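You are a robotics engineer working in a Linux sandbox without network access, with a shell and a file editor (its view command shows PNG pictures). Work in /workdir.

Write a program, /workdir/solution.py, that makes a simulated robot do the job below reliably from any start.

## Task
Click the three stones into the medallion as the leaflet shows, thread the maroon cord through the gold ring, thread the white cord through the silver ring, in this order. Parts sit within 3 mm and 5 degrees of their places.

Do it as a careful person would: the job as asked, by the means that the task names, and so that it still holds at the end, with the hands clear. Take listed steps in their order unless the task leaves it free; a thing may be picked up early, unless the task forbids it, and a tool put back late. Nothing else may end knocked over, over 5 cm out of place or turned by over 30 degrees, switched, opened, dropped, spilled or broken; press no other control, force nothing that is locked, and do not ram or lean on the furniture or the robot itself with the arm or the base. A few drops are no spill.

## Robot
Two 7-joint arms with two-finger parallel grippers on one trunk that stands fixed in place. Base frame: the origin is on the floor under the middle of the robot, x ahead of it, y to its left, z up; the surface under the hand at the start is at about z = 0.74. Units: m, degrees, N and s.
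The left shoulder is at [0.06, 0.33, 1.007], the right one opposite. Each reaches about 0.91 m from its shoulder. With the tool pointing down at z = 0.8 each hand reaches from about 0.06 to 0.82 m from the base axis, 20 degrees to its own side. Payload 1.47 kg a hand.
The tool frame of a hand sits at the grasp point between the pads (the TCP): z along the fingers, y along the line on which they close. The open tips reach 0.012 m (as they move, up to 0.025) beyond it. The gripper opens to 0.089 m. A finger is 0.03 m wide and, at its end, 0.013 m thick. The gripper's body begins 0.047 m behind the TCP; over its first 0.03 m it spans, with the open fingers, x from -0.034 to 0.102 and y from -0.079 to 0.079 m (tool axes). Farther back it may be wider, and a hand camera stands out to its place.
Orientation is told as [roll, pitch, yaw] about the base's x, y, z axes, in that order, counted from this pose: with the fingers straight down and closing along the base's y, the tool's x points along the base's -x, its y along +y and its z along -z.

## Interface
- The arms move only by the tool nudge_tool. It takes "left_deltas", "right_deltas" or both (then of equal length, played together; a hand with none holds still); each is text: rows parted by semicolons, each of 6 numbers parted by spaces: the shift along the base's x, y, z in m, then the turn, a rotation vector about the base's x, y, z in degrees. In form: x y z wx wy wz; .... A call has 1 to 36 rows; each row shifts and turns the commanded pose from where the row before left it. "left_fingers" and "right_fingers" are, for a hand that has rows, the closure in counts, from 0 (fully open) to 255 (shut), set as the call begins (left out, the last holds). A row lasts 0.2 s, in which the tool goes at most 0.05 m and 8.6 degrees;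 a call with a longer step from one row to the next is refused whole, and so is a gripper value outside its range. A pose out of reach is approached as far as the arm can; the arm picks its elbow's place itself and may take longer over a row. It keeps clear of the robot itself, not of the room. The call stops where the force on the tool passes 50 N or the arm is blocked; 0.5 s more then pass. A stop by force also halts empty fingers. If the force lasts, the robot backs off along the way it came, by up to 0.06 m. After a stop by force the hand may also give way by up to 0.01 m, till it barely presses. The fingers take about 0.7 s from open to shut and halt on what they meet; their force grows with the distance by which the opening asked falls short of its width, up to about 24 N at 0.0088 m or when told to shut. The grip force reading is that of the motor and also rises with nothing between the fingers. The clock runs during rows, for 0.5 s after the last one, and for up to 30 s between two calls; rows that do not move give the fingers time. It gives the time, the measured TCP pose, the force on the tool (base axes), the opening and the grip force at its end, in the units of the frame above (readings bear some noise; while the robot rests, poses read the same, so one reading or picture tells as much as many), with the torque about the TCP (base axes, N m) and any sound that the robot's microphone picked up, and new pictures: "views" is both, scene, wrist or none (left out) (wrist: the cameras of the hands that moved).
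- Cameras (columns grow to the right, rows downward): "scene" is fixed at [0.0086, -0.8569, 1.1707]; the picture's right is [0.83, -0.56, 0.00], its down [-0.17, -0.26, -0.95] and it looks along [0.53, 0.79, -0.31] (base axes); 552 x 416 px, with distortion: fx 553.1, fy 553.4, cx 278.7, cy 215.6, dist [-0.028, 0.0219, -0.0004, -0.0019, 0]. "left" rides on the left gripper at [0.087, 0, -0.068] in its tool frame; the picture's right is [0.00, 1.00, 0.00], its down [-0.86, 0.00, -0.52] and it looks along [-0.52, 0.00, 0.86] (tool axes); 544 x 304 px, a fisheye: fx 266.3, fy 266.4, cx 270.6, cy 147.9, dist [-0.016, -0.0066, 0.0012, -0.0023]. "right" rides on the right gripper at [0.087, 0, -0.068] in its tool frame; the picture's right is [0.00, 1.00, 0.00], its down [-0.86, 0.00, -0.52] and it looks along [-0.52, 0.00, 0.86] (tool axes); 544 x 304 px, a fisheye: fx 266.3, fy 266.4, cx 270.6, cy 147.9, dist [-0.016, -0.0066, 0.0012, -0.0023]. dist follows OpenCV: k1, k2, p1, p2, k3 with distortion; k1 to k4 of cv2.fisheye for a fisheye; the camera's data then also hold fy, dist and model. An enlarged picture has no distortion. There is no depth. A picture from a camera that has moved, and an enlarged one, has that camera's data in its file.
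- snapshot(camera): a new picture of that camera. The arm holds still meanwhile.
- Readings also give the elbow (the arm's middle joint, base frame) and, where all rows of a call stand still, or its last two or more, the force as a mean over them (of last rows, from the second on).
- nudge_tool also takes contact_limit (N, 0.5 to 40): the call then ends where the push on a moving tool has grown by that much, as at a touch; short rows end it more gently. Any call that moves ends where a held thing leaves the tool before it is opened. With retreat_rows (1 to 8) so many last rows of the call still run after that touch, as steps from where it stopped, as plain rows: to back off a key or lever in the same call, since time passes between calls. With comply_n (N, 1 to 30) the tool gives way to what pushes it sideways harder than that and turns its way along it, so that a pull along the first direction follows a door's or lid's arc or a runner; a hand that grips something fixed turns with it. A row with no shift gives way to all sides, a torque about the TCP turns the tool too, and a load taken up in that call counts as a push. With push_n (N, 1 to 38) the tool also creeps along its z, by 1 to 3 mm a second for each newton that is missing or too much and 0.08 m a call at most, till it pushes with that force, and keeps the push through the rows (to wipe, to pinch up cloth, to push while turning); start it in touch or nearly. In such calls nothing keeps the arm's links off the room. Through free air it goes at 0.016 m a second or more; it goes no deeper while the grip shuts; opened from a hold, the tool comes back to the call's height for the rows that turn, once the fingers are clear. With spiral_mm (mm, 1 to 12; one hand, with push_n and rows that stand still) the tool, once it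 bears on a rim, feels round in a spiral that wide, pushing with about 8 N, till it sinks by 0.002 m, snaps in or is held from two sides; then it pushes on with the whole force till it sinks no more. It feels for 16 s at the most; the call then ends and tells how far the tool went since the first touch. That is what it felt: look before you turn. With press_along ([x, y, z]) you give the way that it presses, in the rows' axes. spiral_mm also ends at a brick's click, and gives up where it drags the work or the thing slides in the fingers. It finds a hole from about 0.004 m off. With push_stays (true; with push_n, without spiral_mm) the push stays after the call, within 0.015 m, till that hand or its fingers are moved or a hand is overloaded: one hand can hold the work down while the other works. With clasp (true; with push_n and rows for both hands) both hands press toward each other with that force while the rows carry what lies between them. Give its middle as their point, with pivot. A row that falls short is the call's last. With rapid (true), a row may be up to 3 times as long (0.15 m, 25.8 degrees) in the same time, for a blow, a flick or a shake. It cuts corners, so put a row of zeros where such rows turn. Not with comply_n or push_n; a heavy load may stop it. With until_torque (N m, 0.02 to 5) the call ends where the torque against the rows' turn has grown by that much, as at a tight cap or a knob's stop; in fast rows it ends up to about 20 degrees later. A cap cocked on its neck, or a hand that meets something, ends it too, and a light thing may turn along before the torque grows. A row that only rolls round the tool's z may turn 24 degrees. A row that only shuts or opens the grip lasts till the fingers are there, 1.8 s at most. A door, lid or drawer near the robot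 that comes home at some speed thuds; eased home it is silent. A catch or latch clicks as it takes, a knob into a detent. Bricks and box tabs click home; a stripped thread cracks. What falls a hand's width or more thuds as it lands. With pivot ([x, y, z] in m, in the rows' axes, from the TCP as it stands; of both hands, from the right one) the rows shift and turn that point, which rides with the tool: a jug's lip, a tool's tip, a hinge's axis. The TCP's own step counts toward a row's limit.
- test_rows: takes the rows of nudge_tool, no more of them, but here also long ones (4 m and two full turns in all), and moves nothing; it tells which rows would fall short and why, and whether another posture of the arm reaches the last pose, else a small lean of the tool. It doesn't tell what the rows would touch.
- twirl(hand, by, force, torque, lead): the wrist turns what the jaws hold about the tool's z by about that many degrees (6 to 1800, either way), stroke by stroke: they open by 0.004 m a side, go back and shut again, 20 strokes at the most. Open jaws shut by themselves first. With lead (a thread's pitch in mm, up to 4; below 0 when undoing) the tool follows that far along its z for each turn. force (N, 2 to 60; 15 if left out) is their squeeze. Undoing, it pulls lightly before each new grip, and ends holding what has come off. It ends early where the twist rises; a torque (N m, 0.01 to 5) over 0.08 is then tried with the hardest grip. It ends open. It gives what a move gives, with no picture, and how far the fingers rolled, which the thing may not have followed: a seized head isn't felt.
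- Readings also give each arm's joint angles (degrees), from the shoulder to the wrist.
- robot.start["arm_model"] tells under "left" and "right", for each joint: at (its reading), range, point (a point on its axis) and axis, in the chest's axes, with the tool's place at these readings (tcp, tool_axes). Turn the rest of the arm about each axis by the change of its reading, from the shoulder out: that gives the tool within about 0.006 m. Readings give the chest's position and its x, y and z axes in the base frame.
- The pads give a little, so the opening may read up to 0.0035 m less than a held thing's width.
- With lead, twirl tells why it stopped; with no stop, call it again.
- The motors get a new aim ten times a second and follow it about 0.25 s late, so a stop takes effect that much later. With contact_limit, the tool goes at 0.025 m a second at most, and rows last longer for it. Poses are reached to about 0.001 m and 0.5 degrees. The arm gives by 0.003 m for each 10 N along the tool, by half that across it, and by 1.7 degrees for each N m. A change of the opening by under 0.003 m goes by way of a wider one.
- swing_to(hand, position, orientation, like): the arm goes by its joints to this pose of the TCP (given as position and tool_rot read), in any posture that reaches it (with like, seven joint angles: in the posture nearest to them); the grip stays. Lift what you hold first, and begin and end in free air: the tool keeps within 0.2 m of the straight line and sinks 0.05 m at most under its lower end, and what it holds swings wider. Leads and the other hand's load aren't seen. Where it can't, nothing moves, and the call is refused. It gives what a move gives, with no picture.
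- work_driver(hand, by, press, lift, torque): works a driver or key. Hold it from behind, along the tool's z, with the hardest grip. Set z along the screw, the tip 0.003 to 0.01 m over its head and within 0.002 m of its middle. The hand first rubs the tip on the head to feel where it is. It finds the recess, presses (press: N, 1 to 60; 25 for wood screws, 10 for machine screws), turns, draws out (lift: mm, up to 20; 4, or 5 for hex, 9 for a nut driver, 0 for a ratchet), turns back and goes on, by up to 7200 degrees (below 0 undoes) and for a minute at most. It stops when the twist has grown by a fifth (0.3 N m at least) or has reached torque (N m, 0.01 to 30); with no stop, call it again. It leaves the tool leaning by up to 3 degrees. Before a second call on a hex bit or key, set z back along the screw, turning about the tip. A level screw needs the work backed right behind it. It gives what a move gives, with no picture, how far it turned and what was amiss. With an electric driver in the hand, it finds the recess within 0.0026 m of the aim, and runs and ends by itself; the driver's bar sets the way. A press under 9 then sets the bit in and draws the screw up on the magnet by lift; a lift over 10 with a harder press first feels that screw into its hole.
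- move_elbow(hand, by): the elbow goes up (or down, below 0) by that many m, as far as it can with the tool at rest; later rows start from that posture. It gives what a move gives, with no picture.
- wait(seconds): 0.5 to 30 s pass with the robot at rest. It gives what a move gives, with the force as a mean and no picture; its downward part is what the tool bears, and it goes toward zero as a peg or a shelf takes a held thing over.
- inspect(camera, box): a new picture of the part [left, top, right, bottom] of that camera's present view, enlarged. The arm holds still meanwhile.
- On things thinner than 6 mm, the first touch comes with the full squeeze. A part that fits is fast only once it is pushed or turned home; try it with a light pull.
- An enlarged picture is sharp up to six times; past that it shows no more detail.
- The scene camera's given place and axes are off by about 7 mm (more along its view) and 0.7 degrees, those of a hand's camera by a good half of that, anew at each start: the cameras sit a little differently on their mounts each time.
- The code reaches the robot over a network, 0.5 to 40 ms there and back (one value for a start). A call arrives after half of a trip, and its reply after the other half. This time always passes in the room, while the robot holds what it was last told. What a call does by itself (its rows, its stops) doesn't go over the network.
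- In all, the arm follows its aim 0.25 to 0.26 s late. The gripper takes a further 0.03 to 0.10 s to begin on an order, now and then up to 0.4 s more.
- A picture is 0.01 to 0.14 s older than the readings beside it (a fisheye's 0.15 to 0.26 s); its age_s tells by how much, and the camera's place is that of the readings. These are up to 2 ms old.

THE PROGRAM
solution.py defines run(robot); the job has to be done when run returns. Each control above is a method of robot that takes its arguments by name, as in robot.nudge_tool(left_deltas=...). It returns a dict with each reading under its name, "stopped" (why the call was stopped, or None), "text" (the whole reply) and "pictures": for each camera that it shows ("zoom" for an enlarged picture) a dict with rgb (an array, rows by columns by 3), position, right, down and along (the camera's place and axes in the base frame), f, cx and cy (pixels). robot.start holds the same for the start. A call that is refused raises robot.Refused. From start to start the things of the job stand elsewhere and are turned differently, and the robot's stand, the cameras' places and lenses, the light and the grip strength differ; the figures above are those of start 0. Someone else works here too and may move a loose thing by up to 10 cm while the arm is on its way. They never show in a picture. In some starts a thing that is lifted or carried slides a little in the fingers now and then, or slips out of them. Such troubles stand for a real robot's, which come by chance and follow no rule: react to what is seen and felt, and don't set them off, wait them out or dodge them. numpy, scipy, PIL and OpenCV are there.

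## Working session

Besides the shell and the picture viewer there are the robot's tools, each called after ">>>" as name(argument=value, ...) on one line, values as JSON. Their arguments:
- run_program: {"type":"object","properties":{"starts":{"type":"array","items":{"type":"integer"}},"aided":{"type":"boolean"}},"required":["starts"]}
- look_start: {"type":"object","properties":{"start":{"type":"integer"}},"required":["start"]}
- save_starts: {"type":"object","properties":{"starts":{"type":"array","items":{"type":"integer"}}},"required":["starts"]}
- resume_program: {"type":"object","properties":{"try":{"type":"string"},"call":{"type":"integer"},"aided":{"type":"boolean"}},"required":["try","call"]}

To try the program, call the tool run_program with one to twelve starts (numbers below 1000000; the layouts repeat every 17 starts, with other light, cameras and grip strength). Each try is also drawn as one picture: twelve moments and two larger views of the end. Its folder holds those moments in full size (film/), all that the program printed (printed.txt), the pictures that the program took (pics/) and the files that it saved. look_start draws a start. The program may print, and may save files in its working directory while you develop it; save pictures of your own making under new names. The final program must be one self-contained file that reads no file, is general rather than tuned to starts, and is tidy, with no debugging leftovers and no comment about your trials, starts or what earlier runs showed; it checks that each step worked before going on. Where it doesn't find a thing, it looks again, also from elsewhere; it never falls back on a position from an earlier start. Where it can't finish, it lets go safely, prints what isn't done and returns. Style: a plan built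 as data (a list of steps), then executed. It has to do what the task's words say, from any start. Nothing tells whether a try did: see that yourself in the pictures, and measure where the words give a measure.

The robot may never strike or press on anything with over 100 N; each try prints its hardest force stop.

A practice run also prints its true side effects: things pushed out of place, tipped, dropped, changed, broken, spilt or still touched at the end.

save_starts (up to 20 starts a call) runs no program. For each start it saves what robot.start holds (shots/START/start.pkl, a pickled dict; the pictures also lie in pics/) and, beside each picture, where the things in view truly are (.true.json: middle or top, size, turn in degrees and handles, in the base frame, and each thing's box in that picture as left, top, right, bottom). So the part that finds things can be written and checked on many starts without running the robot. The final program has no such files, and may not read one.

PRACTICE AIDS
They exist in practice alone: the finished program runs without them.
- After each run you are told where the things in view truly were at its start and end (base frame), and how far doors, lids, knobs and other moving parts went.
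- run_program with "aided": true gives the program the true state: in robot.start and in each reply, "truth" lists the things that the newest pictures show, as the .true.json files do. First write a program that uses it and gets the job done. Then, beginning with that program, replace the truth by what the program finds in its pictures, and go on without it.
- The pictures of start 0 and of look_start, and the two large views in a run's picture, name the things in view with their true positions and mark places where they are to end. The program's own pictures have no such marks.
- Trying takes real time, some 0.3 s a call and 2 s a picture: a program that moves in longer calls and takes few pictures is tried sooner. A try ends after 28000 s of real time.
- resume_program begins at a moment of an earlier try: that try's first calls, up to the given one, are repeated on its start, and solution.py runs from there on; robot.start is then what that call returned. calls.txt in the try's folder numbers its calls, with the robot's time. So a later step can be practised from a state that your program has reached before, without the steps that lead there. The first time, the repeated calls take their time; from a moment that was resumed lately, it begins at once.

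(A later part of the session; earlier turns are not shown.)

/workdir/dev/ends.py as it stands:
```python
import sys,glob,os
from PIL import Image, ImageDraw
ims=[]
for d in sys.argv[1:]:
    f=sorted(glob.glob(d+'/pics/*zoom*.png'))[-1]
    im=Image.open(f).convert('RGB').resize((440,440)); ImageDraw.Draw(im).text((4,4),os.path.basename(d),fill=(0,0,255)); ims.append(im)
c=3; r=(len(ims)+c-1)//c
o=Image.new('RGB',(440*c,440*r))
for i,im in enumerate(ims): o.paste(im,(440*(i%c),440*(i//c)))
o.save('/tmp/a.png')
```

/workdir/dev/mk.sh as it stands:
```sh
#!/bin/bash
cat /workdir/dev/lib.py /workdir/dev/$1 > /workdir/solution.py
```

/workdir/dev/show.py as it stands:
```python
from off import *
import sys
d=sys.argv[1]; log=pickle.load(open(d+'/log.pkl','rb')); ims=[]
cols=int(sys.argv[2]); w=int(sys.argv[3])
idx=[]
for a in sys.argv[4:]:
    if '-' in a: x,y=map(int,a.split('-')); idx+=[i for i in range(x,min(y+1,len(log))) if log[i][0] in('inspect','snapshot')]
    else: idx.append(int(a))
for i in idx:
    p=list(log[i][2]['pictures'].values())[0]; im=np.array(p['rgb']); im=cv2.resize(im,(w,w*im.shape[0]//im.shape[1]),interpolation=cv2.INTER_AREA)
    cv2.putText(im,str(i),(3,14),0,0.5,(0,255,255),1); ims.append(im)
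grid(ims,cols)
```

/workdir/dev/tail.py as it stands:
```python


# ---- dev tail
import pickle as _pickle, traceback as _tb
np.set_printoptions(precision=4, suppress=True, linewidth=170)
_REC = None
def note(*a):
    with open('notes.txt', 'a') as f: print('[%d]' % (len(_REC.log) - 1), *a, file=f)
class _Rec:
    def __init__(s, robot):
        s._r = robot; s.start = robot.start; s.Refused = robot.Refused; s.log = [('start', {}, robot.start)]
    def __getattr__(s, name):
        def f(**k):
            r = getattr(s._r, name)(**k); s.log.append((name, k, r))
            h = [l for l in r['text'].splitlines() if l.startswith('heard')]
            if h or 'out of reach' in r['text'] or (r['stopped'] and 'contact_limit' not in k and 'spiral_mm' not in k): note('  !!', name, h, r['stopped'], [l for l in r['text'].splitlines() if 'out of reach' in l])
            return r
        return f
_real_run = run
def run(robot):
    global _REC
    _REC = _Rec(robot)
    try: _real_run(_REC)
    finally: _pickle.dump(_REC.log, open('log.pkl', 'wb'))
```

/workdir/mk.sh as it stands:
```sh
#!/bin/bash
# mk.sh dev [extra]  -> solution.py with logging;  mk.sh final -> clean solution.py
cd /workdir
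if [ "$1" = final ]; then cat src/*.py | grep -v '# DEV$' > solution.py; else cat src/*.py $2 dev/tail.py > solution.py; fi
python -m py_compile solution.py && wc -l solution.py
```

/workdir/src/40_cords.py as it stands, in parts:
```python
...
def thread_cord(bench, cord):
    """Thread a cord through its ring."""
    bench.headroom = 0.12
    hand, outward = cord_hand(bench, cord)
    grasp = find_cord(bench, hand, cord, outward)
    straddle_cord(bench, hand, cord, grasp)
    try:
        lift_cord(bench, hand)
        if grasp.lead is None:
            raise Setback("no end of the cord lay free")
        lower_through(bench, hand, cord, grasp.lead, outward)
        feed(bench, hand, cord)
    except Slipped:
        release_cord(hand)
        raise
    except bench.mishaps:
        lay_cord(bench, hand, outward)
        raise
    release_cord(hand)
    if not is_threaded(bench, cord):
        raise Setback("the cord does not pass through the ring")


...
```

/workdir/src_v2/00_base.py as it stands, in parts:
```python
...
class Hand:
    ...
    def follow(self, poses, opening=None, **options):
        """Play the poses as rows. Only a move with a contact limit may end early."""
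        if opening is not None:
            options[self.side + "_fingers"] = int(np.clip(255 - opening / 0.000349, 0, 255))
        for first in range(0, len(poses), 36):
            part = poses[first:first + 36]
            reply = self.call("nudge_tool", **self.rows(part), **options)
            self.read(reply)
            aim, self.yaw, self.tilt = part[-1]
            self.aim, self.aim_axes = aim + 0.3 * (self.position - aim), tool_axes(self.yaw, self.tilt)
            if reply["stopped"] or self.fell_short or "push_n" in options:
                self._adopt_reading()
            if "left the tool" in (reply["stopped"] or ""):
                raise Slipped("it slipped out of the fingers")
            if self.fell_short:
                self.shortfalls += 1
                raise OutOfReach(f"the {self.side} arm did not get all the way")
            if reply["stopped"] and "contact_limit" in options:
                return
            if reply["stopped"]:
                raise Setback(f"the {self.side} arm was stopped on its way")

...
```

View /tmp/a.png

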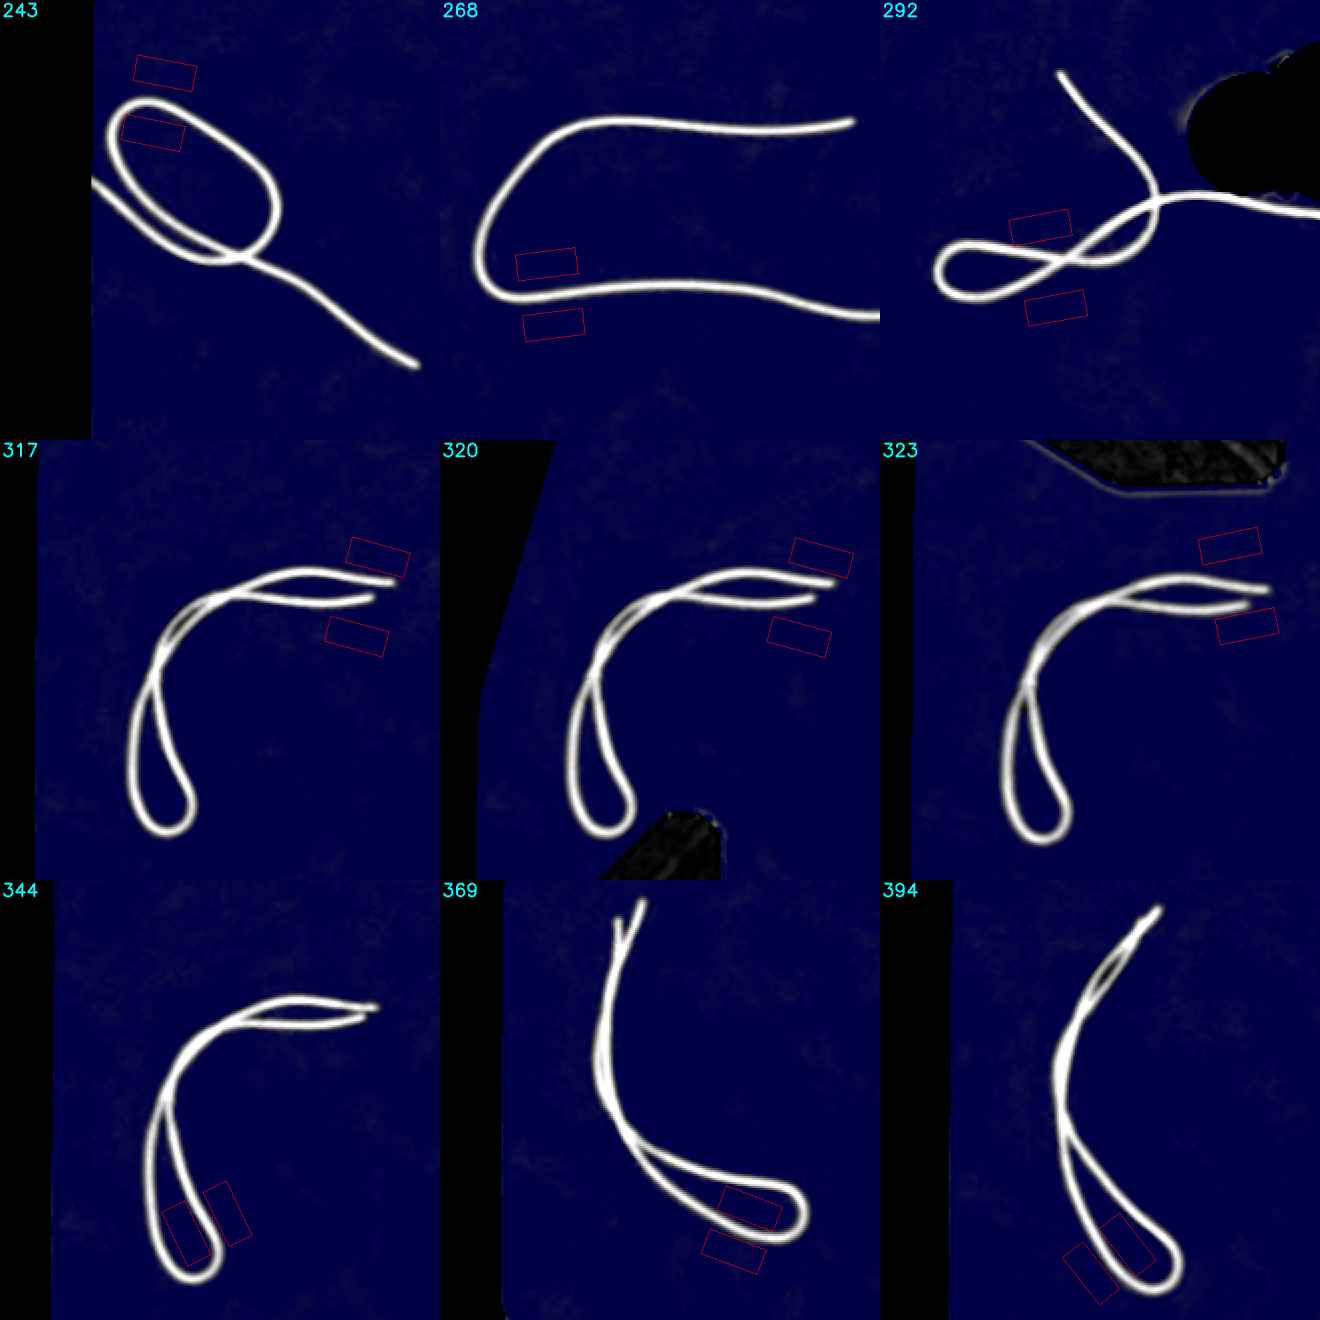

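>>> run_program(starts=[80,87,88,89,90,71,72,73], aided=true)

```text
start 80: the program ran to its end; ended at 711 s after 437 calls; force stops 0; side effects: none; picture: runs/035_start80/film.png
truly, at the start (base frame, m): green stone middle [0.301, -0.012, 0.757], turned 65.0 degrees; red stone middle [0.3, -0.249, 0.757], turned -30.0 degrees; blue stone middle [0.352, -0.061, 0.757], turned 89.0 degrees; maroon cord middle [0.444, 0.144, 0.753]; gold ring top [0.445, -0.056, 0.821], turned 0.0 degrees; white cord middle [0.444, -0.332, 0.753]; silver ring top [0.445, -0.134, 0.821], turned -180.0 degrees; gold medallion middle [0.445, -0.095, 0.821], turned -90.0 degrees; yellow work board middle [0.435, -0.095, 0.778], turned -90.0 degrees; yellow rope middle [0.648, -0.265, 0.747]; red rope brass end middle [0.678, -0.298, 0.748], turned 178.0 degrees; yellow rope brass end middle [0.648, -0.107, 0.748], turned -1.0 degrees
truly, at the end (base frame, m): green stone middle [0.301, -0.012, 0.757], turned 65.0 degrees; red stone middle [0.3, -0.249, 0.757], turned -30.0 degrees; blue stone middle [0.352, -0.061, 0.757], turned 89.0 degrees; maroon cord middle [0.49, -0.037, 0.771]; gold ring top [0.445, -0.056, 0.821], turned 0.0 degrees; white cord middle [0.451, -0.162, 0.775]; silver ring top [0.445, -0.134, 0.821], turned -180.0 degrees; blue napkin middle [0.382, -0.717, 0.754]
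The job is done.

start 87: the program ran to its end; ended at 697 s after 404 calls; force stops 0; side effects: none; picture: runs/035_start87/film.png
truly, at the start (base frame, m): green stone middle [0.241, -0.115, 0.757], turned 124.0 degrees; red stone middle [0.332, -0.073, 0.757], turned 28.0 degrees; blue stone middle [0.248, 0.139, 0.757], turned 166.0 degrees; maroon cord middle [0.394, 0.244, 0.753]; gold ring top [0.395, 0.044, 0.821], turned 0.0 degrees; white cord middle [0.394, -0.232, 0.753]; silver ring top [0.395, -0.034, 0.821], turned -180.0 degrees; gold medallion middle [0.395, 0.005, 0.821], turned -90.0 degrees; yellow work board middle [0.385, 0.005, 0.778], turned -90.0 degrees; yellow rope middle [0.598, -0.165, 0.747]; red rope brass end middle [0.628, -0.198, 0.748], turned 178.0 degrees; yellow rope brass end middle [0.598, -0.007, 0.748], turned -1.0 degrees; yellow rope brass end middle [0.598, -0.323, 0.748], turned 178.0 degrees
truly, at the end (base frame, m): green stone middle [0.241, -0.115, 0.757], turned 124.0 degrees; red stone middle [0.332, -0.073, 0.757], turned 28.0 degrees; blue stone middle [0.248, 0.139, 0.757], turned 166.0 degrees; maroon cord middle [0.42, 0.085, 0.771]; gold ring top [0.395, 0.044, 0.821], turned 0.0 degrees; white cord middle [0.409, -0.063, 0.779]; silver ring top [0.395, -0.034, 0.821], turned -180.0 degrees; blue napkin middle [0.332, -0.617, 0.754]; red tea towel middle [0.542, -0.604, 0.756]; yellow rope brass end middle [0.598, -0.323, 0.748], turned 178.0 degrees
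The job is done.

start 88: the program ran to its end; ended at 658 s after 382 calls; force stops 0; side effects: none; picture: runs/035_start88/film.png
truly, at the start (base frame, m): green stone middle [0.286, -0.138, 0.757], turned 16.0 degrees; red stone middle [0.241, -0.022, 0.757], turned 5.0 degrees; blue stone middle [0.334, -0.072, 0.757], turned -177.0 degrees; maroon cord middle [0.394, 0.244, 0.753]; gold ring top [0.395, 0.044, 0.821], turned 0.0 degrees; white cord middle [0.394, -0.232, 0.753]; silver ring top [0.395, -0.034, 0.821], turned -180.0 degrees; gold medallion middle [0.395, 0.005, 0.821], turned -90.0 degrees; yellow work board middle [0.385, 0.005, 0.778], turned -90.0 degrees; yellow rope middle [0.598, -0.165, 0.747]; blue rope brass end middle [0.598, 0.062, 0.748], turned 178.0 degrees; yellow rope brass end middle [0.598, -0.323, 0.748], turned 178.0 degrees; blue rope middle [0.598, 0.175, 0.747]; red rope brass end middle [0.628, -0.198, 0.748], turned 178.0 degrees; yellow rope brass end middle [0.598, -0.007, 0.748], turned -1.0 degrees; red rope brass end middle [0.628, 0.208, 0.748], turned -1.0 degrees
truly, at the end (base frame, m): green stone middle [0.286, -0.138, 0.757], turned 16.0 degrees; red stone middle [0.241, -0.022, 0.757], turned 5.0 degrees; blue stone middle [0.334, -0.072, 0.757], turned -177.0 degrees; maroon cord middle [0.429, 0.035, 0.774]; gold ring top [0.395, 0.044, 0.821], turned 0.0 degrees; white cord middle [0.42, -0.064, 0.773]; silver ring top [0.395, -0.034, 0.821], turned -180.0 degrees; blue napkin middle [0.332, -0.617, 0.754]; red tea towel middle [0.542, -0.604, 0.756]; yellow rope brass end middle [0.598, -0.323, 0.748], turned 178.0 degrees
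The job is done.

start 89: the program ran to its end; ended at 992 s after 563 calls; force stops 0; side effects: none; picture: runs/035_start89/film.png
truly, at the start (base frame, m): green stone middle [0.278, -0.168, 0.757], turned -105.0 degrees; red stone middle [0.341, -0.024, 0.757], turned -39.0 degrees; blue stone middle [0.309, 0.179, 0.757], turned 36.0 degrees; maroon cord middle [0.394, 0.194, 0.753]; gold ring top [0.395, -0.006, 0.821], turned 0.0 degrees; white cord middle [0.394, -0.282, 0.753]; silver ring top [0.395, -0.084, 0.821], turned -180.0 degrees; gold medallion middle [0.395, -0.045, 0.821], turned -90.0 degrees; yellow work board middle [0.385, -0.045, 0.778], turned -90.0 degrees
truly, at the end (base frame, m): green stone middle [0.278, -0.168, 0.757], turned -105.0 degrees; red stone middle [0.341, -0.024, 0.757], turned -39.0 degrees; blue stone middle [0.309, 0.179, 0.757], turned 35.0 degrees; maroon cord middle [0.406, 0.021, 0.784]; gold ring top [0.395, -0.006, 0.821], turned 0.0 degrees; white cord middle [0.431, -0.093, 0.774]; silver ring top [0.395, -0.084, 0.821], turned 180.0 degrees; blue napkin middle [0.332, -0.667, 0.754]; red tea towel middle [0.541, -0.654, 0.756]; yellow rope brass end middle [0.598, -0.373, 0.748], turned 178.0 degrees
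The job is done.

start 90: the program ran to its end; ended at 568 s after 347 calls; force stops 0; side effects: none; picture: runs/035_start90/film.png
truly, at the start (base frame, m): green stone middle [0.354, 0.213, 0.757], turned 142.0 degrees; red stone middle [0.302, 0.042, 0.757], turned 145.0 degrees; blue stone middle [0.359, -0.116, 0.757], turned 98.0 degrees; maroon cord middle [0.394, 0.244, 0.753]; gold ring top [0.395, 0.044, 0.821], turned 0.0 degrees; white cord middle [0.394, -0.232, 0.753]; silver ring top [0.395, -0.034, 0.821], turned -180.0 degrees; gold medallion middle [0.395, 0.005, 0.821], turned -90.0 degrees; yellow work board middle [0.385, 0.005, 0.778], turned -90.0 degrees; blue rope middle [0.598, 0.175, 0.747]; blue rope brass end middle [0.598, 0.062, 0.748], turned 178.0 degrees; yellow rope middle [0.598, -0.165, 0.747]; red rope brass end middle [0.628, 0.208, 0.748], turned -1.0 degrees; yellow rope brass end middle [0.598, -0.007, 0.748], turned -1.0 degrees; blue rope brass end middle [0.598, 0.288, 0.748], turned -1.0 degrees; red rope middle [0.628, 0.005, 0.746]
truly, at the end (base frame, m): green stone middle [0.354, 0.213, 0.757], turned 142.0 degrees; red stone middle [0.302, 0.042, 0.757], turned 145.0 degrees; blue stone middle [0.359, -0.116, 0.757], turned 98.0 degrees; maroon cord middle [0.41, 0.084, 0.771]; gold ring top [0.395, 0.044, 0.821], turned 0.0 degrees; white cord middle [0.394, -0.071, 0.771]; silver ring top [0.395, -0.034, 0.821], turned -180.0 degrees; blue napkin middle [0.332, -0.617, 0.754]; red tea towel middle [0.541, -0.604, 0.756]; yellow rope brass end middle [0.598, -0.323, 0.748], turned 178.0 degrees
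The job is done.

start 71: the program ran to its end; ended at 535 s after 310 calls; force stops 1, the hardest at 50 N; side effects: none; picture: runs/035_start71/film.png
truly, at the start (base frame, m): green stone middle [0.286, -0.138, 0.757], turned 16.0 degrees; red stone middle [0.241, -0.022, 0.757], turned 5.0 degrees; blue stone middle [0.334, -0.072, 0.757], turned -177.0 degrees; maroon cord middle [0.394, 0.244, 0.753]; gold ring top [0.395, 0.044, 0.821], turned 0.0 degrees; white cord middle [0.394, -0.232, 0.753]; silver ring top [0.395, -0.034, 0.821], turned -180.0 degrees; gold medallion middle [0.395, 0.005, 0.821], turned -90.0 degrees; blue rope middle [0.598, 0.175, 0.747]; yellow work board middle [0.385, 0.005, 0.778], turned -90.0 degrees; blue rope brass end middle [0.598, 0.288, 0.748], turned -1.0 degrees; red rope brass end middle [0.628, 0.208, 0.748], turned -1.0 degrees; blue rope brass end middle [0.598, 0.062, 0.748], turned 178.0 degrees; yellow rope brass end middle [0.598, -0.007, 0.748], turned -1.0 degrees; red rope middle [0.628, 0.005, 0.746]
truly, at the end (base frame, m): green stone middle [0.286, -0.138, 0.757], turned 16.0 degrees; red stone middle [0.241, -0.022, 0.757], turned 5.0 degrees; blue stone middle [0.334, -0.072, 0.757], turned -177.0 degrees; maroon cord middle [0.403, 0.067, 0.776]; gold ring top [0.395, 0.044, 0.821], turned 0.0 degrees; white cord middle [0.417, -0.05, 0.772]; silver ring top [0.395, -0.034, 0.821], turned -180.0 degrees; blue napkin middle [0.332, -0.617, 0.754]; red tea towel middle [0.542, -0.604, 0.756]; yellow rope brass end middle [0.598, -0.323, 0.748], turned 178.0 degrees
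The job is done.

start 72: the program ran to its end; ended at 640 s after 382 calls; force stops 0; side effects: none; picture: runs/035_start72/film.png
truly, at the start (base frame, m): green stone middle [0.278, -0.168, 0.757], turned -105.0 degrees; red stone middle [0.341, -0.024, 0.757], turned -39.0 degrees; blue stone middle [0.309, 0.179, 0.757], turned 36.0 degrees; maroon cord middle [0.394, 0.194, 0.753]; gold ring top [0.395, -0.006, 0.821], turned 0.0 degrees; white cord middle [0.394, -0.282, 0.753]; silver ring top [0.395, -0.084, 0.821], turned -180.0 degrees; gold medallion middle [0.395, -0.045, 0.821], turned -90.0 degrees; yellow work board middle [0.385, -0.045, 0.778], turned -90.0 degrees; blue rope middle [0.598, 0.125, 0.747]; blue rope brass end middle [0.598, 0.012, 0.748], turned 178.0 degrees
truly, at the end (base frame, m): green stone middle [0.278, -0.168, 0.757], turned -105.0 degrees; red stone middle [0.341, -0.024, 0.757], turned -39.0 degrees; blue stone middle [0.309, 0.179, 0.757], turned 35.0 degrees; maroon cord middle [0.45, 0.009, 0.772]; gold ring top [0.395, -0.006, 0.821], turned 0.0 degrees; white cord middle [0.417, -0.091, 0.772]; silver ring top [0.395, -0.084, 0.821], turned -180.0 degrees; blue napkin middle [0.332, -0.667, 0.754]; red tea towel middle [0.541, -0.654, 0.756]; yellow rope brass end middle [0.598, -0.373, 0.748], turned 178.0 degrees
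The job is done.

start 73: the program ran to its end; ended at 610 s after 350 calls; force stops 0; side effects: none; picture: runs/035_start73/film.png
truly, at the start (base frame, m): green stone middle [0.354, 0.213, 0.757], turned 142.0 degrees; red stone middle [0.302, 0.042, 0.757], turned 145.0 degrees; blue stone middle [0.359, -0.116, 0.757], turned 98.0 degrees; maroon cord middle [0.394, 0.244, 0.753]; gold ring top [0.395, 0.044, 0.821], turned 0.0 degrees; white cord middle [0.394, -0.232, 0.753]; silver ring top [0.395, -0.034, 0.821], turned -180.0 degrees; gold medallion middle [0.395, 0.005, 0.821], turned -90.0 degrees; yellow rope middle [0.598, -0.165, 0.747]; yellow work board middle [0.385, 0.005, 0.778], turned -90.0 degrees; red rope brass end middle [0.628, -0.198, 0.748], turned 178.0 degrees; yellow rope brass end middle [0.598, -0.323, 0.748], turned 178.0 degrees; yellow rope brass end middle [0.598, -0.007, 0.748], turned -1.0 degrees; red rope middle [0.628, 0.005, 0.746]; blue rope brass end middle [0.598, 0.062, 0.748], turned 178.0 degrees
truly, at the end (base frame, m): green stone middle [0.354, 0.213, 0.757], turned 142.0 degrees; red stone middle [0.302, 0.042, 0.757], turned 145.0 degrees; blue stone middle [0.359, -0.116, 0.757], turned 98.0 degrees; maroon cord middle [0.42, 0.069, 0.776]; gold ring top [0.395, 0.044, 0.821], turned 0.0 degrees; white cord middle [0.417, -0.082, 0.775]; silver ring top [0.395, -0.034, 0.821], turned -180.0 degrees; blue napkin middle [0.332, -0.617, 0.754]; red tea towel middle [0.542, -0.604, 0.756]; yellow rope brass end middle [0.598, -0.323, 0.748], turned 178.0 degrees
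The job is done.
```

```bash
cd /workdir; for d in runs/035_*; do echo "== $d: $(grep -c 'let go at' $d/notes.txt) releases, rakes $(grep -c '] raked' $d/notes.txt)"; grep -E 'SETBACK|rake|done (maroon|white)' $d/notes.txt | grep -v 'on purpose' | sed 's/SETBACK //; s/no end of the cord lay free/noend/; s/it slipped out of the fingers/slip/' | cut -c1-110 | tr '\n' ';'; echo; done; python dev/ends.py runs/035_*; grep -n -B4 -A3 '!!.*force' runs/035_start71/notes.txt | cut -c1-220
```

```text
== runs/035_start71: 6 releases, rakes 0
[100] noend;[153] done maroon;[214] noend;[289] done white;
== runs/035_start72: 6 releases, rakes 0
[86] noend;[150] noend;[193] done maroon;[302] noend;[318] slip;[361] done white;
== runs/035_start73: 6 releases, rakes 0
[127] noend;[157] slip;[200] done maroon;[259] noend;[329] done white;
== runs/035_start80: 6 releases, rakes 0
[105] noend;[162] noend;[208] done maroon;[255] noend;[311] noend;[368] noend;[415] done white;
== runs/035_start87: 6 releases, rakes 0
[112] noend;[174] done maroon;[216] noend;[256] noend;[315] the cord does not pass through the ring;[340] noend;[383] done white;
== runs/035_start88: 6 releases, rakes 0
[99] noend;[124] noend;[163] noend;[208] done maroon;[316] noend;[361] done white;
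== runs/035_start89: 6 releases, rakes 0
[91] noend;[145] noend;[171] noend;[196] noend;[221] noend;[247] noend;[296] noend;[339] done maroon;[405] noend;[449] noend;[474] noend;[499] noend;[542] done white;
== runs/035_start90: 6 releases, rakes 0
[116] noend;[165] noend;[212] done maroon;[267] noend;[326] done white;
25-[93] cord grip 0.0017 26.6
26-[100] SETBACK no end of the cord lay free
27-[103] cord maroon (149, array([0.0506, 0.2646]), 96, 0.0175, 0.179)
28-[105] match 0.86 [-0. -0.  0.]
29:[109]   !! nudge_tool [] stopped in row 2 (left hand): the force on the tool passed its limit at 50 N (the readings are from after the stop); the commanded pose is now the measured one []
30-[110] let go at [0.05  0.265 0.233]
31-[110] SETBACK let go on purpose
32-[113] cord maroon (161, array([0.0281, 0.2811]), 62, 0.0175, 0.161)
```

View /tmp/a.png

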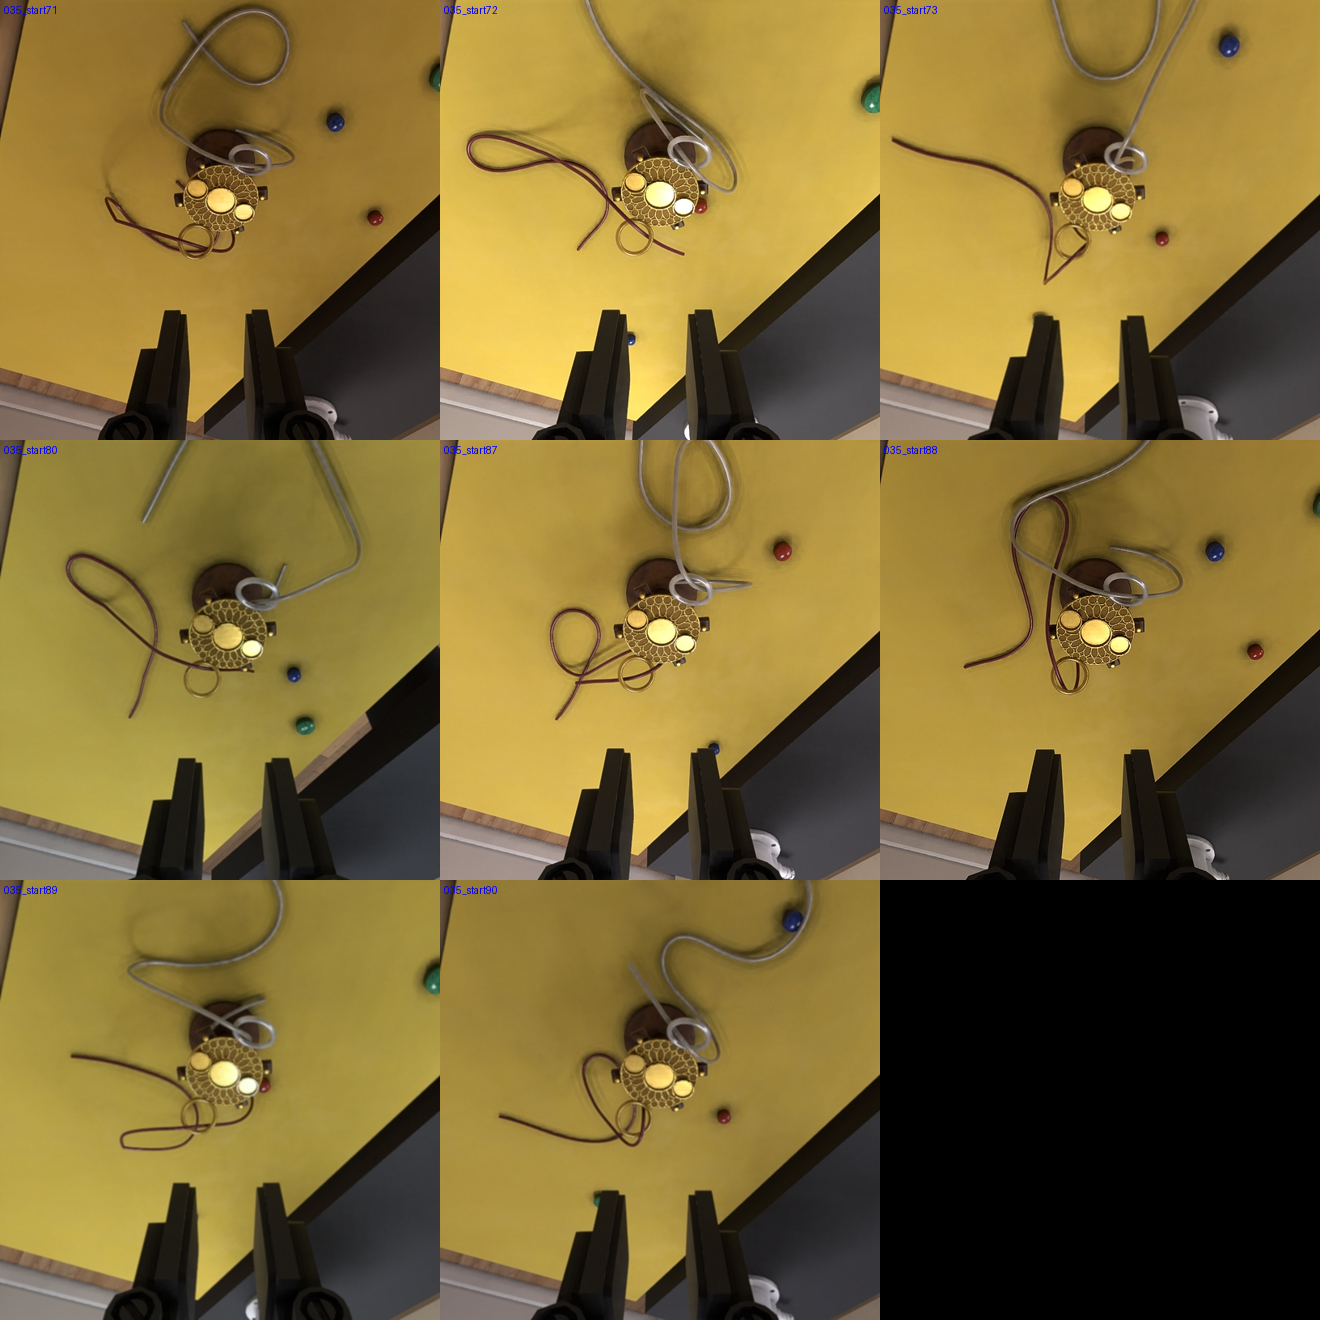

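```bash
cd /workdir/dev && grep -E '\] cord (maroon|white)|grip' ../runs/035_start89/notes.txt | awk -F'[][]' '($2>118 && $2<255) || ($2>425&&$2<505)' | cut -c1-100; python show.py ../runs/035_start89 4 330 123 148 151 174 177 199 202 224 250 452 477 502
```

```text
[123] cord maroon (104, array([0.1297, 0.0926]), 133, 0.0175, None)
[126] cord maroon (116, array([0.1298, 0.0901]), 245, 0.0175, None)
[129] cord maroon (116, array([0.0947, 0.0583]), 60, 0.0175, None)
[132] cord maroon (46, array([0.0816, 0.0318]), 223, 0.0175, None)
[138] cord grip 0.0004 21.8
[148] cord maroon (154, array([-0.0321,  0.1719]), 267, 0.0175, None)
[152] cord maroon (153, array([-0.0325,  0.1718]), 265, 0.0175, None)
[155] cord maroon (154, array([-0.0335,  0.1708]), 85, 0.0175, None)
[158] cord maroon None
[164] cord grip 0.002 21.9
[174] cord maroon (147, array([0.0474, 0.3119]), 114, 0.0175, None)
[177] cord maroon (25, array([0.0359, 0.331 ]), 126, 0.0175, None)
[180] cord maroon (127, array([0.0463, 0.2206]), 83, 0.01, None)
[183] cord maroon None
[189] cord grip 0.0023 22.9
[199] cord maroon (152, array([0.0969, 0.2957]), 236, 0.0175, None)
[202] cord maroon (58, array([-0.0819,  0.3253]), 196, 0.0175, None)
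[205] cord maroon (154, array([0.0936, 0.295 ]), 260, 0.0175, None)
[208] cord maroon None
[214] cord grip 0.0 17.3
[224] cord maroon (152, array([0.0381, 0.3344]), 160, 0.0175, None)
[228] cord maroon (56, array([-0.0834,  0.3261]), 192, 0.0175, None)
[231] cord maroon (154, array([0.0722, 0.2969]), 141, 0.01, None)
[234] cord maroon None
[240] cord grip 0.002 21.5
[250] cord maroon (148, array([0.0416, 0.2914]), 47, 0.0175, 0.167)
[427] cord white (112, array([ 0.0786, -0.0613]), -245, 0.0175, None)
[430] cord white (25, array([ 0.0522, -0.092 ]), -232, 0.0175, None)
[433] cord white (109, array([ 0.0526, -0.093 ]), -233, 0.0175, None)
[436] cord white (23, array([ 0.0546, -0.0934]), -234, 0.0175, None)
[442] cord grip 0.0 18.4
[452] cord white (109, array([ 0.0399, -0.0947]), -238, 0.0175, None)
[455] cord white (24, array([ 0.0411, -0.0952]), -239, 0.0175, None)
[458] cord white (143, array([ 0.0416, -0.0963]), -238, 0.0175, None)
[461] cord white (19, array([ 0.0433, -0.0955]), -238, 0.0175, None)
[467] cord grip 0.0019 21.5
[477] cord white (149, array([-0.0282, -0.1958]), -254, 0.0175, None)
[480] cord white (150, array([-0.0271, -0.1974]), -256, 0.0175, None)
[483] cord white (143, array([-0.026 , -0.2093]), -276, 0.0175, None)
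[486] cord white (61, array([-0.0488, -0.1384]), -260, 0.0175, None)
[492] cord grip 0.0019 18.7
[502] cord white (150, array([-0.0319, -0.3353]), -49, 0.0175, 0.179)Traceback (most recent call last):
  File "/workdir/dev/show.py", line 10, in <module>
    p=list(log[i][2]['pictures'].values())[0]; im=np.array(p['rgb']); im=cv2.resize(im,(w,w*im.shape[0]//im.shape[1]),interpolation=cv2.INTER_AREA)
      ~~~~~~~~~~~~~~~~~~~~~~~~~~~~~~~~~~~~^^^
IndexError: list index out of range
```

View /tmp/a.png

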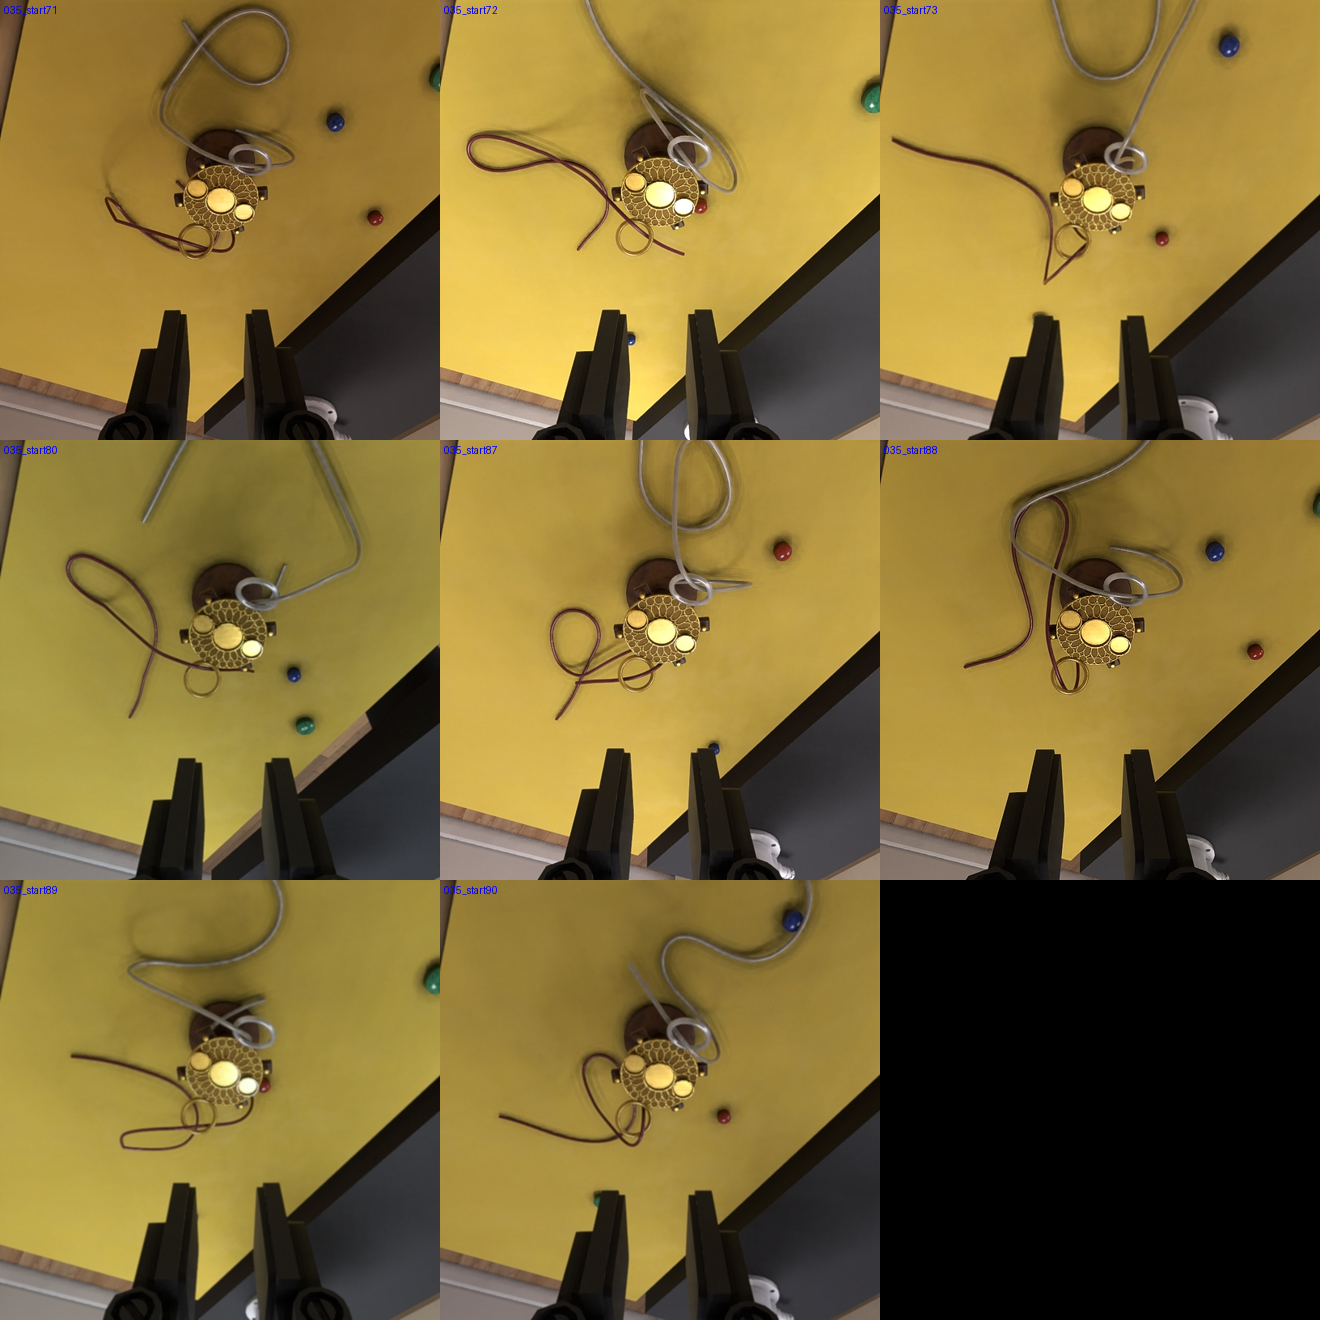

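```bash
cd /workdir/dev && python show.py ../runs/035_start89 4 300 123 148 174 199 224 250 452 477
```

```text
(no output)
```

View /tmp/a.png

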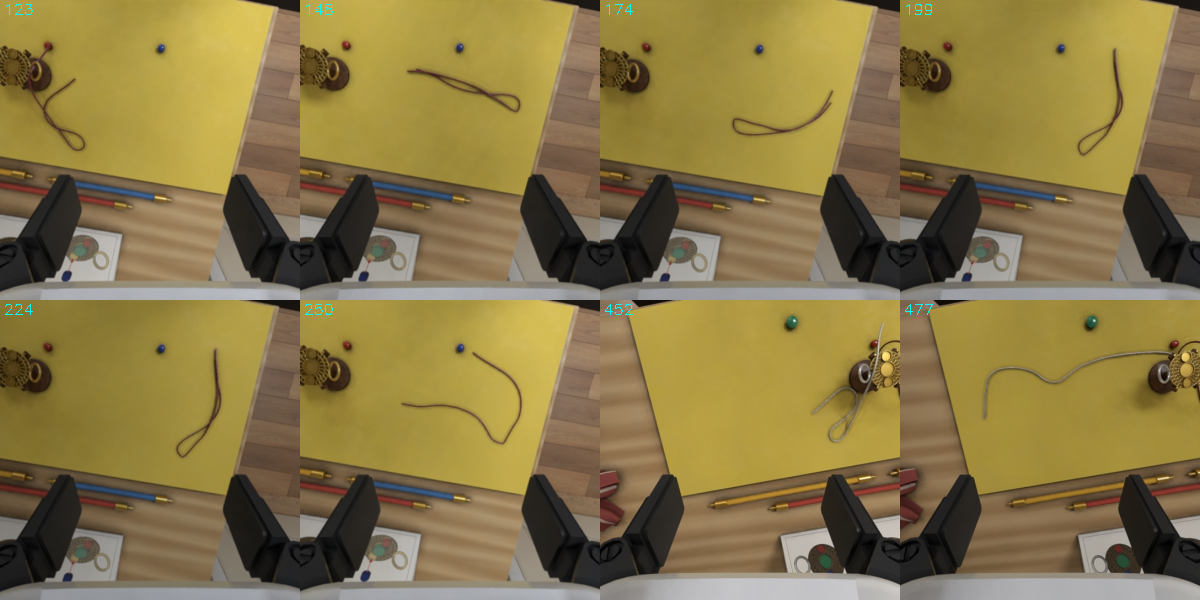

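```bash
cd /workdir && ./mk.sh final && (python -m pyflakes solution.py 2>&1 | head); grep -n 'DEV\|note(\|_REC\|truth\|open(' solution.py; awk 'length>135' solution.py | wc -l; sed -n '/^def ring_signal/,/^# The workplace/p' solution.py; sed -n '/^# The stones/,/^# The cords/p' solution.py | head -190
```

```text
1377 solution.py
python3.13: No module named pyflakes
0
def ring_signal(picture, ring):
    """About one on the ring's metal and zero on the board."""
    return np.clip(-picture.green / 0.11 if ring == "gold" else picture.blue / 0.7, -0.3, 1.2)


def spot_medallion(view, around):
    """The rough place of the medallion in a wide view, or None: the largest brownish patch."""
    plan = Plan(view, around, (0.3, 0.5), 0.002)
    board = cv2.erode(plan.board.astype(np.uint8), disc(0.015 / plan.pitch))
    brown = cv2.blur(np.clip(-plan.green, 0, 0.15) * board, (21, 21))
    _, strength, _, cell = cv2.minMaxLoc(brown)
    return plan.point(cell) if strength > 0.04 else None


def spot_rings(view, around):
    """The medallion's rough pose from a view from above, or None."""
    plan = Plan(view, around, (0.1, 0.1), 0.0008)
    radius = np.hypot(*np.mgrid[-24:25, -24:25]) * plan.pitch
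    on, off = abs(radius - 0.012) < 0.0016, abs(abs(radius - 0.012) - 0.005) < 0.001
    kernel = on / on.sum() - off / off.sum()
    gold, silver = (cv2.filter2D(ring_signal(plan, ring), -1, kernel) for ring in ("gold", "silver"))
    _, silver_score, _, silver_cell = cv2.minMaxLoc(silver)
    rows, columns = np.indices(gold.shape)
    apart = np.hypot(columns - silver_cell[0], rows - silver_cell[1]) * plan.pitch
    _, gold_score, _, gold_cell = cv2.minMaxLoc(gold * (abs(apart - 2 * RING_OUT) < 0.012))
    if min(silver_score, gold_score) < 0.2:
        return None
    gold_at, silver_at = plan.point(gold_cell), plan.point(silver_cell)
    return Medallion((gold_at + silver_at) / 2, (bearing(gold_at - silver_at) + 90) % 360 - 180)


def ring_marks(view, medallion, ring, reach):
    """Where the ring's wire shows against the board, within `reach` of where it is expected.

    Each row holds the angle on the ring, the pixel of the wire's middle and the wire's normal there.
    """
    signal, scale = ring_signal(view, ring), view.scale(medallion.in_ring(ring))
    pixels = view.project(medallion.wire(ring, WIRE_ANGLES))
    normals = (view.project(medallion.wire(ring, WIRE_ANGLES + 1)) - pixels)[:, ::-1] * [-1, 1]
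    normals /= np.linalg.norm(normals, axis=1, keepdims=True)

    steps = np.arange(-reach, reach + 1e-6, 0.0005) * scale
    shifts = np.stack(np.meshgrid(steps, steps), -1).reshape(-1, 1, 2)
    inner, middle, outer = (view.sample(signal, pixels + shifts + side * RING_WIRE * scale * normals) for side in (-1, 0, 1))
    pixels = pixels + shifts[np.clip(middle - np.maximum(inner, outer), 0, 1).sum(axis=1).argmax()]

    offsets = np.linspace(-0.004, 0.004, 41) * scale
    profiles = view.sample(signal, pixels[:, None] + offsets[:, None] * normals[:, None], outside=1.0)
    marks = []
    for angle, pixel, normal, profile in zip(WIRE_ANGLES, pixels, normals, profiles):
        sides = np.array([profile[:3].mean(), profile[-3:].mean()])
        if abs(sides).max() > 0.28 or profile.max() - sides.max() < 0.45:
            continue
        cover = np.clip(4 * (profile - sides.mean()) / (profile.max() - sides.mean()) - 1.2, 0, 1)
        solid = np.flatnonzero(cover > 0.5)
        cover[solid[0]:solid[-1]] = 1
        if abs(cover.sum() * 0.0002 - RING_WIRE) < 0.001:
            marks.append([angle, *(pixel + normal * (cover @ offsets) / cover.sum()), *normal])
    return np.array(marks).reshape(-1, 5)


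def fit_medallion(medallion, views, reach, height_doubt, calibrate=False):
    """The medallion's pose that best explains its rings in these views, or None if they don't show.

    With `calibrate`, the place of the views' camera on its mount is fitted too, and kept.
    """
    hand = views[0].hand
    sightings = [(view, ring, ring_marks(view, medallion, ring, reach)) for view in views for ring in RING_SIDE]
    if any(sum(len(marks) for _, name, marks in sightings if name == ring) < 8 * len(views) for ring in RING_SIDE):
        return None

    def misses(state):
        trial, mount = Medallion(state[:3], state[3]), state[4:] if calibrate else None
        return np.concatenate([
            ((view.project(trial.wire(ring, marks[:, 0]), mount) - marks[:, 1:3]) * marks[:, 3:]).sum(axis=1)
            / view.scale(medallion.centre) for view, ring, marks in sightings if len(marks)])

    def residuals(state):
        priors = [(state[2] - medallion.centre[2]) / height_doubt]
        if calibrate:
            priors += [*state[4:7] / 0.005, *state[7:] / np.radians(0.5)]
        return np.r_[misses(state) / 0.001, priors]

    start = np.r_[medallion.centre, medallion.yaw, hand.mount if calibrate else []]
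    scales = np.r_[[0.001] * 3, 1.0, [0.001] * 3, [0.005] * 3][:len(start)]
    state = least_squares(residuals, start, x_scale=scales, loss="soft_l1", f_scale=0.5).x
    if np.median(abs(misses(state))) > 0.001:
        return None
    if calibrate:
        hand.mount = state[4:]
    return Medallion(state[:3], state[3])


# ---------------------------------------------------------------------------------------------
# The workplace
```

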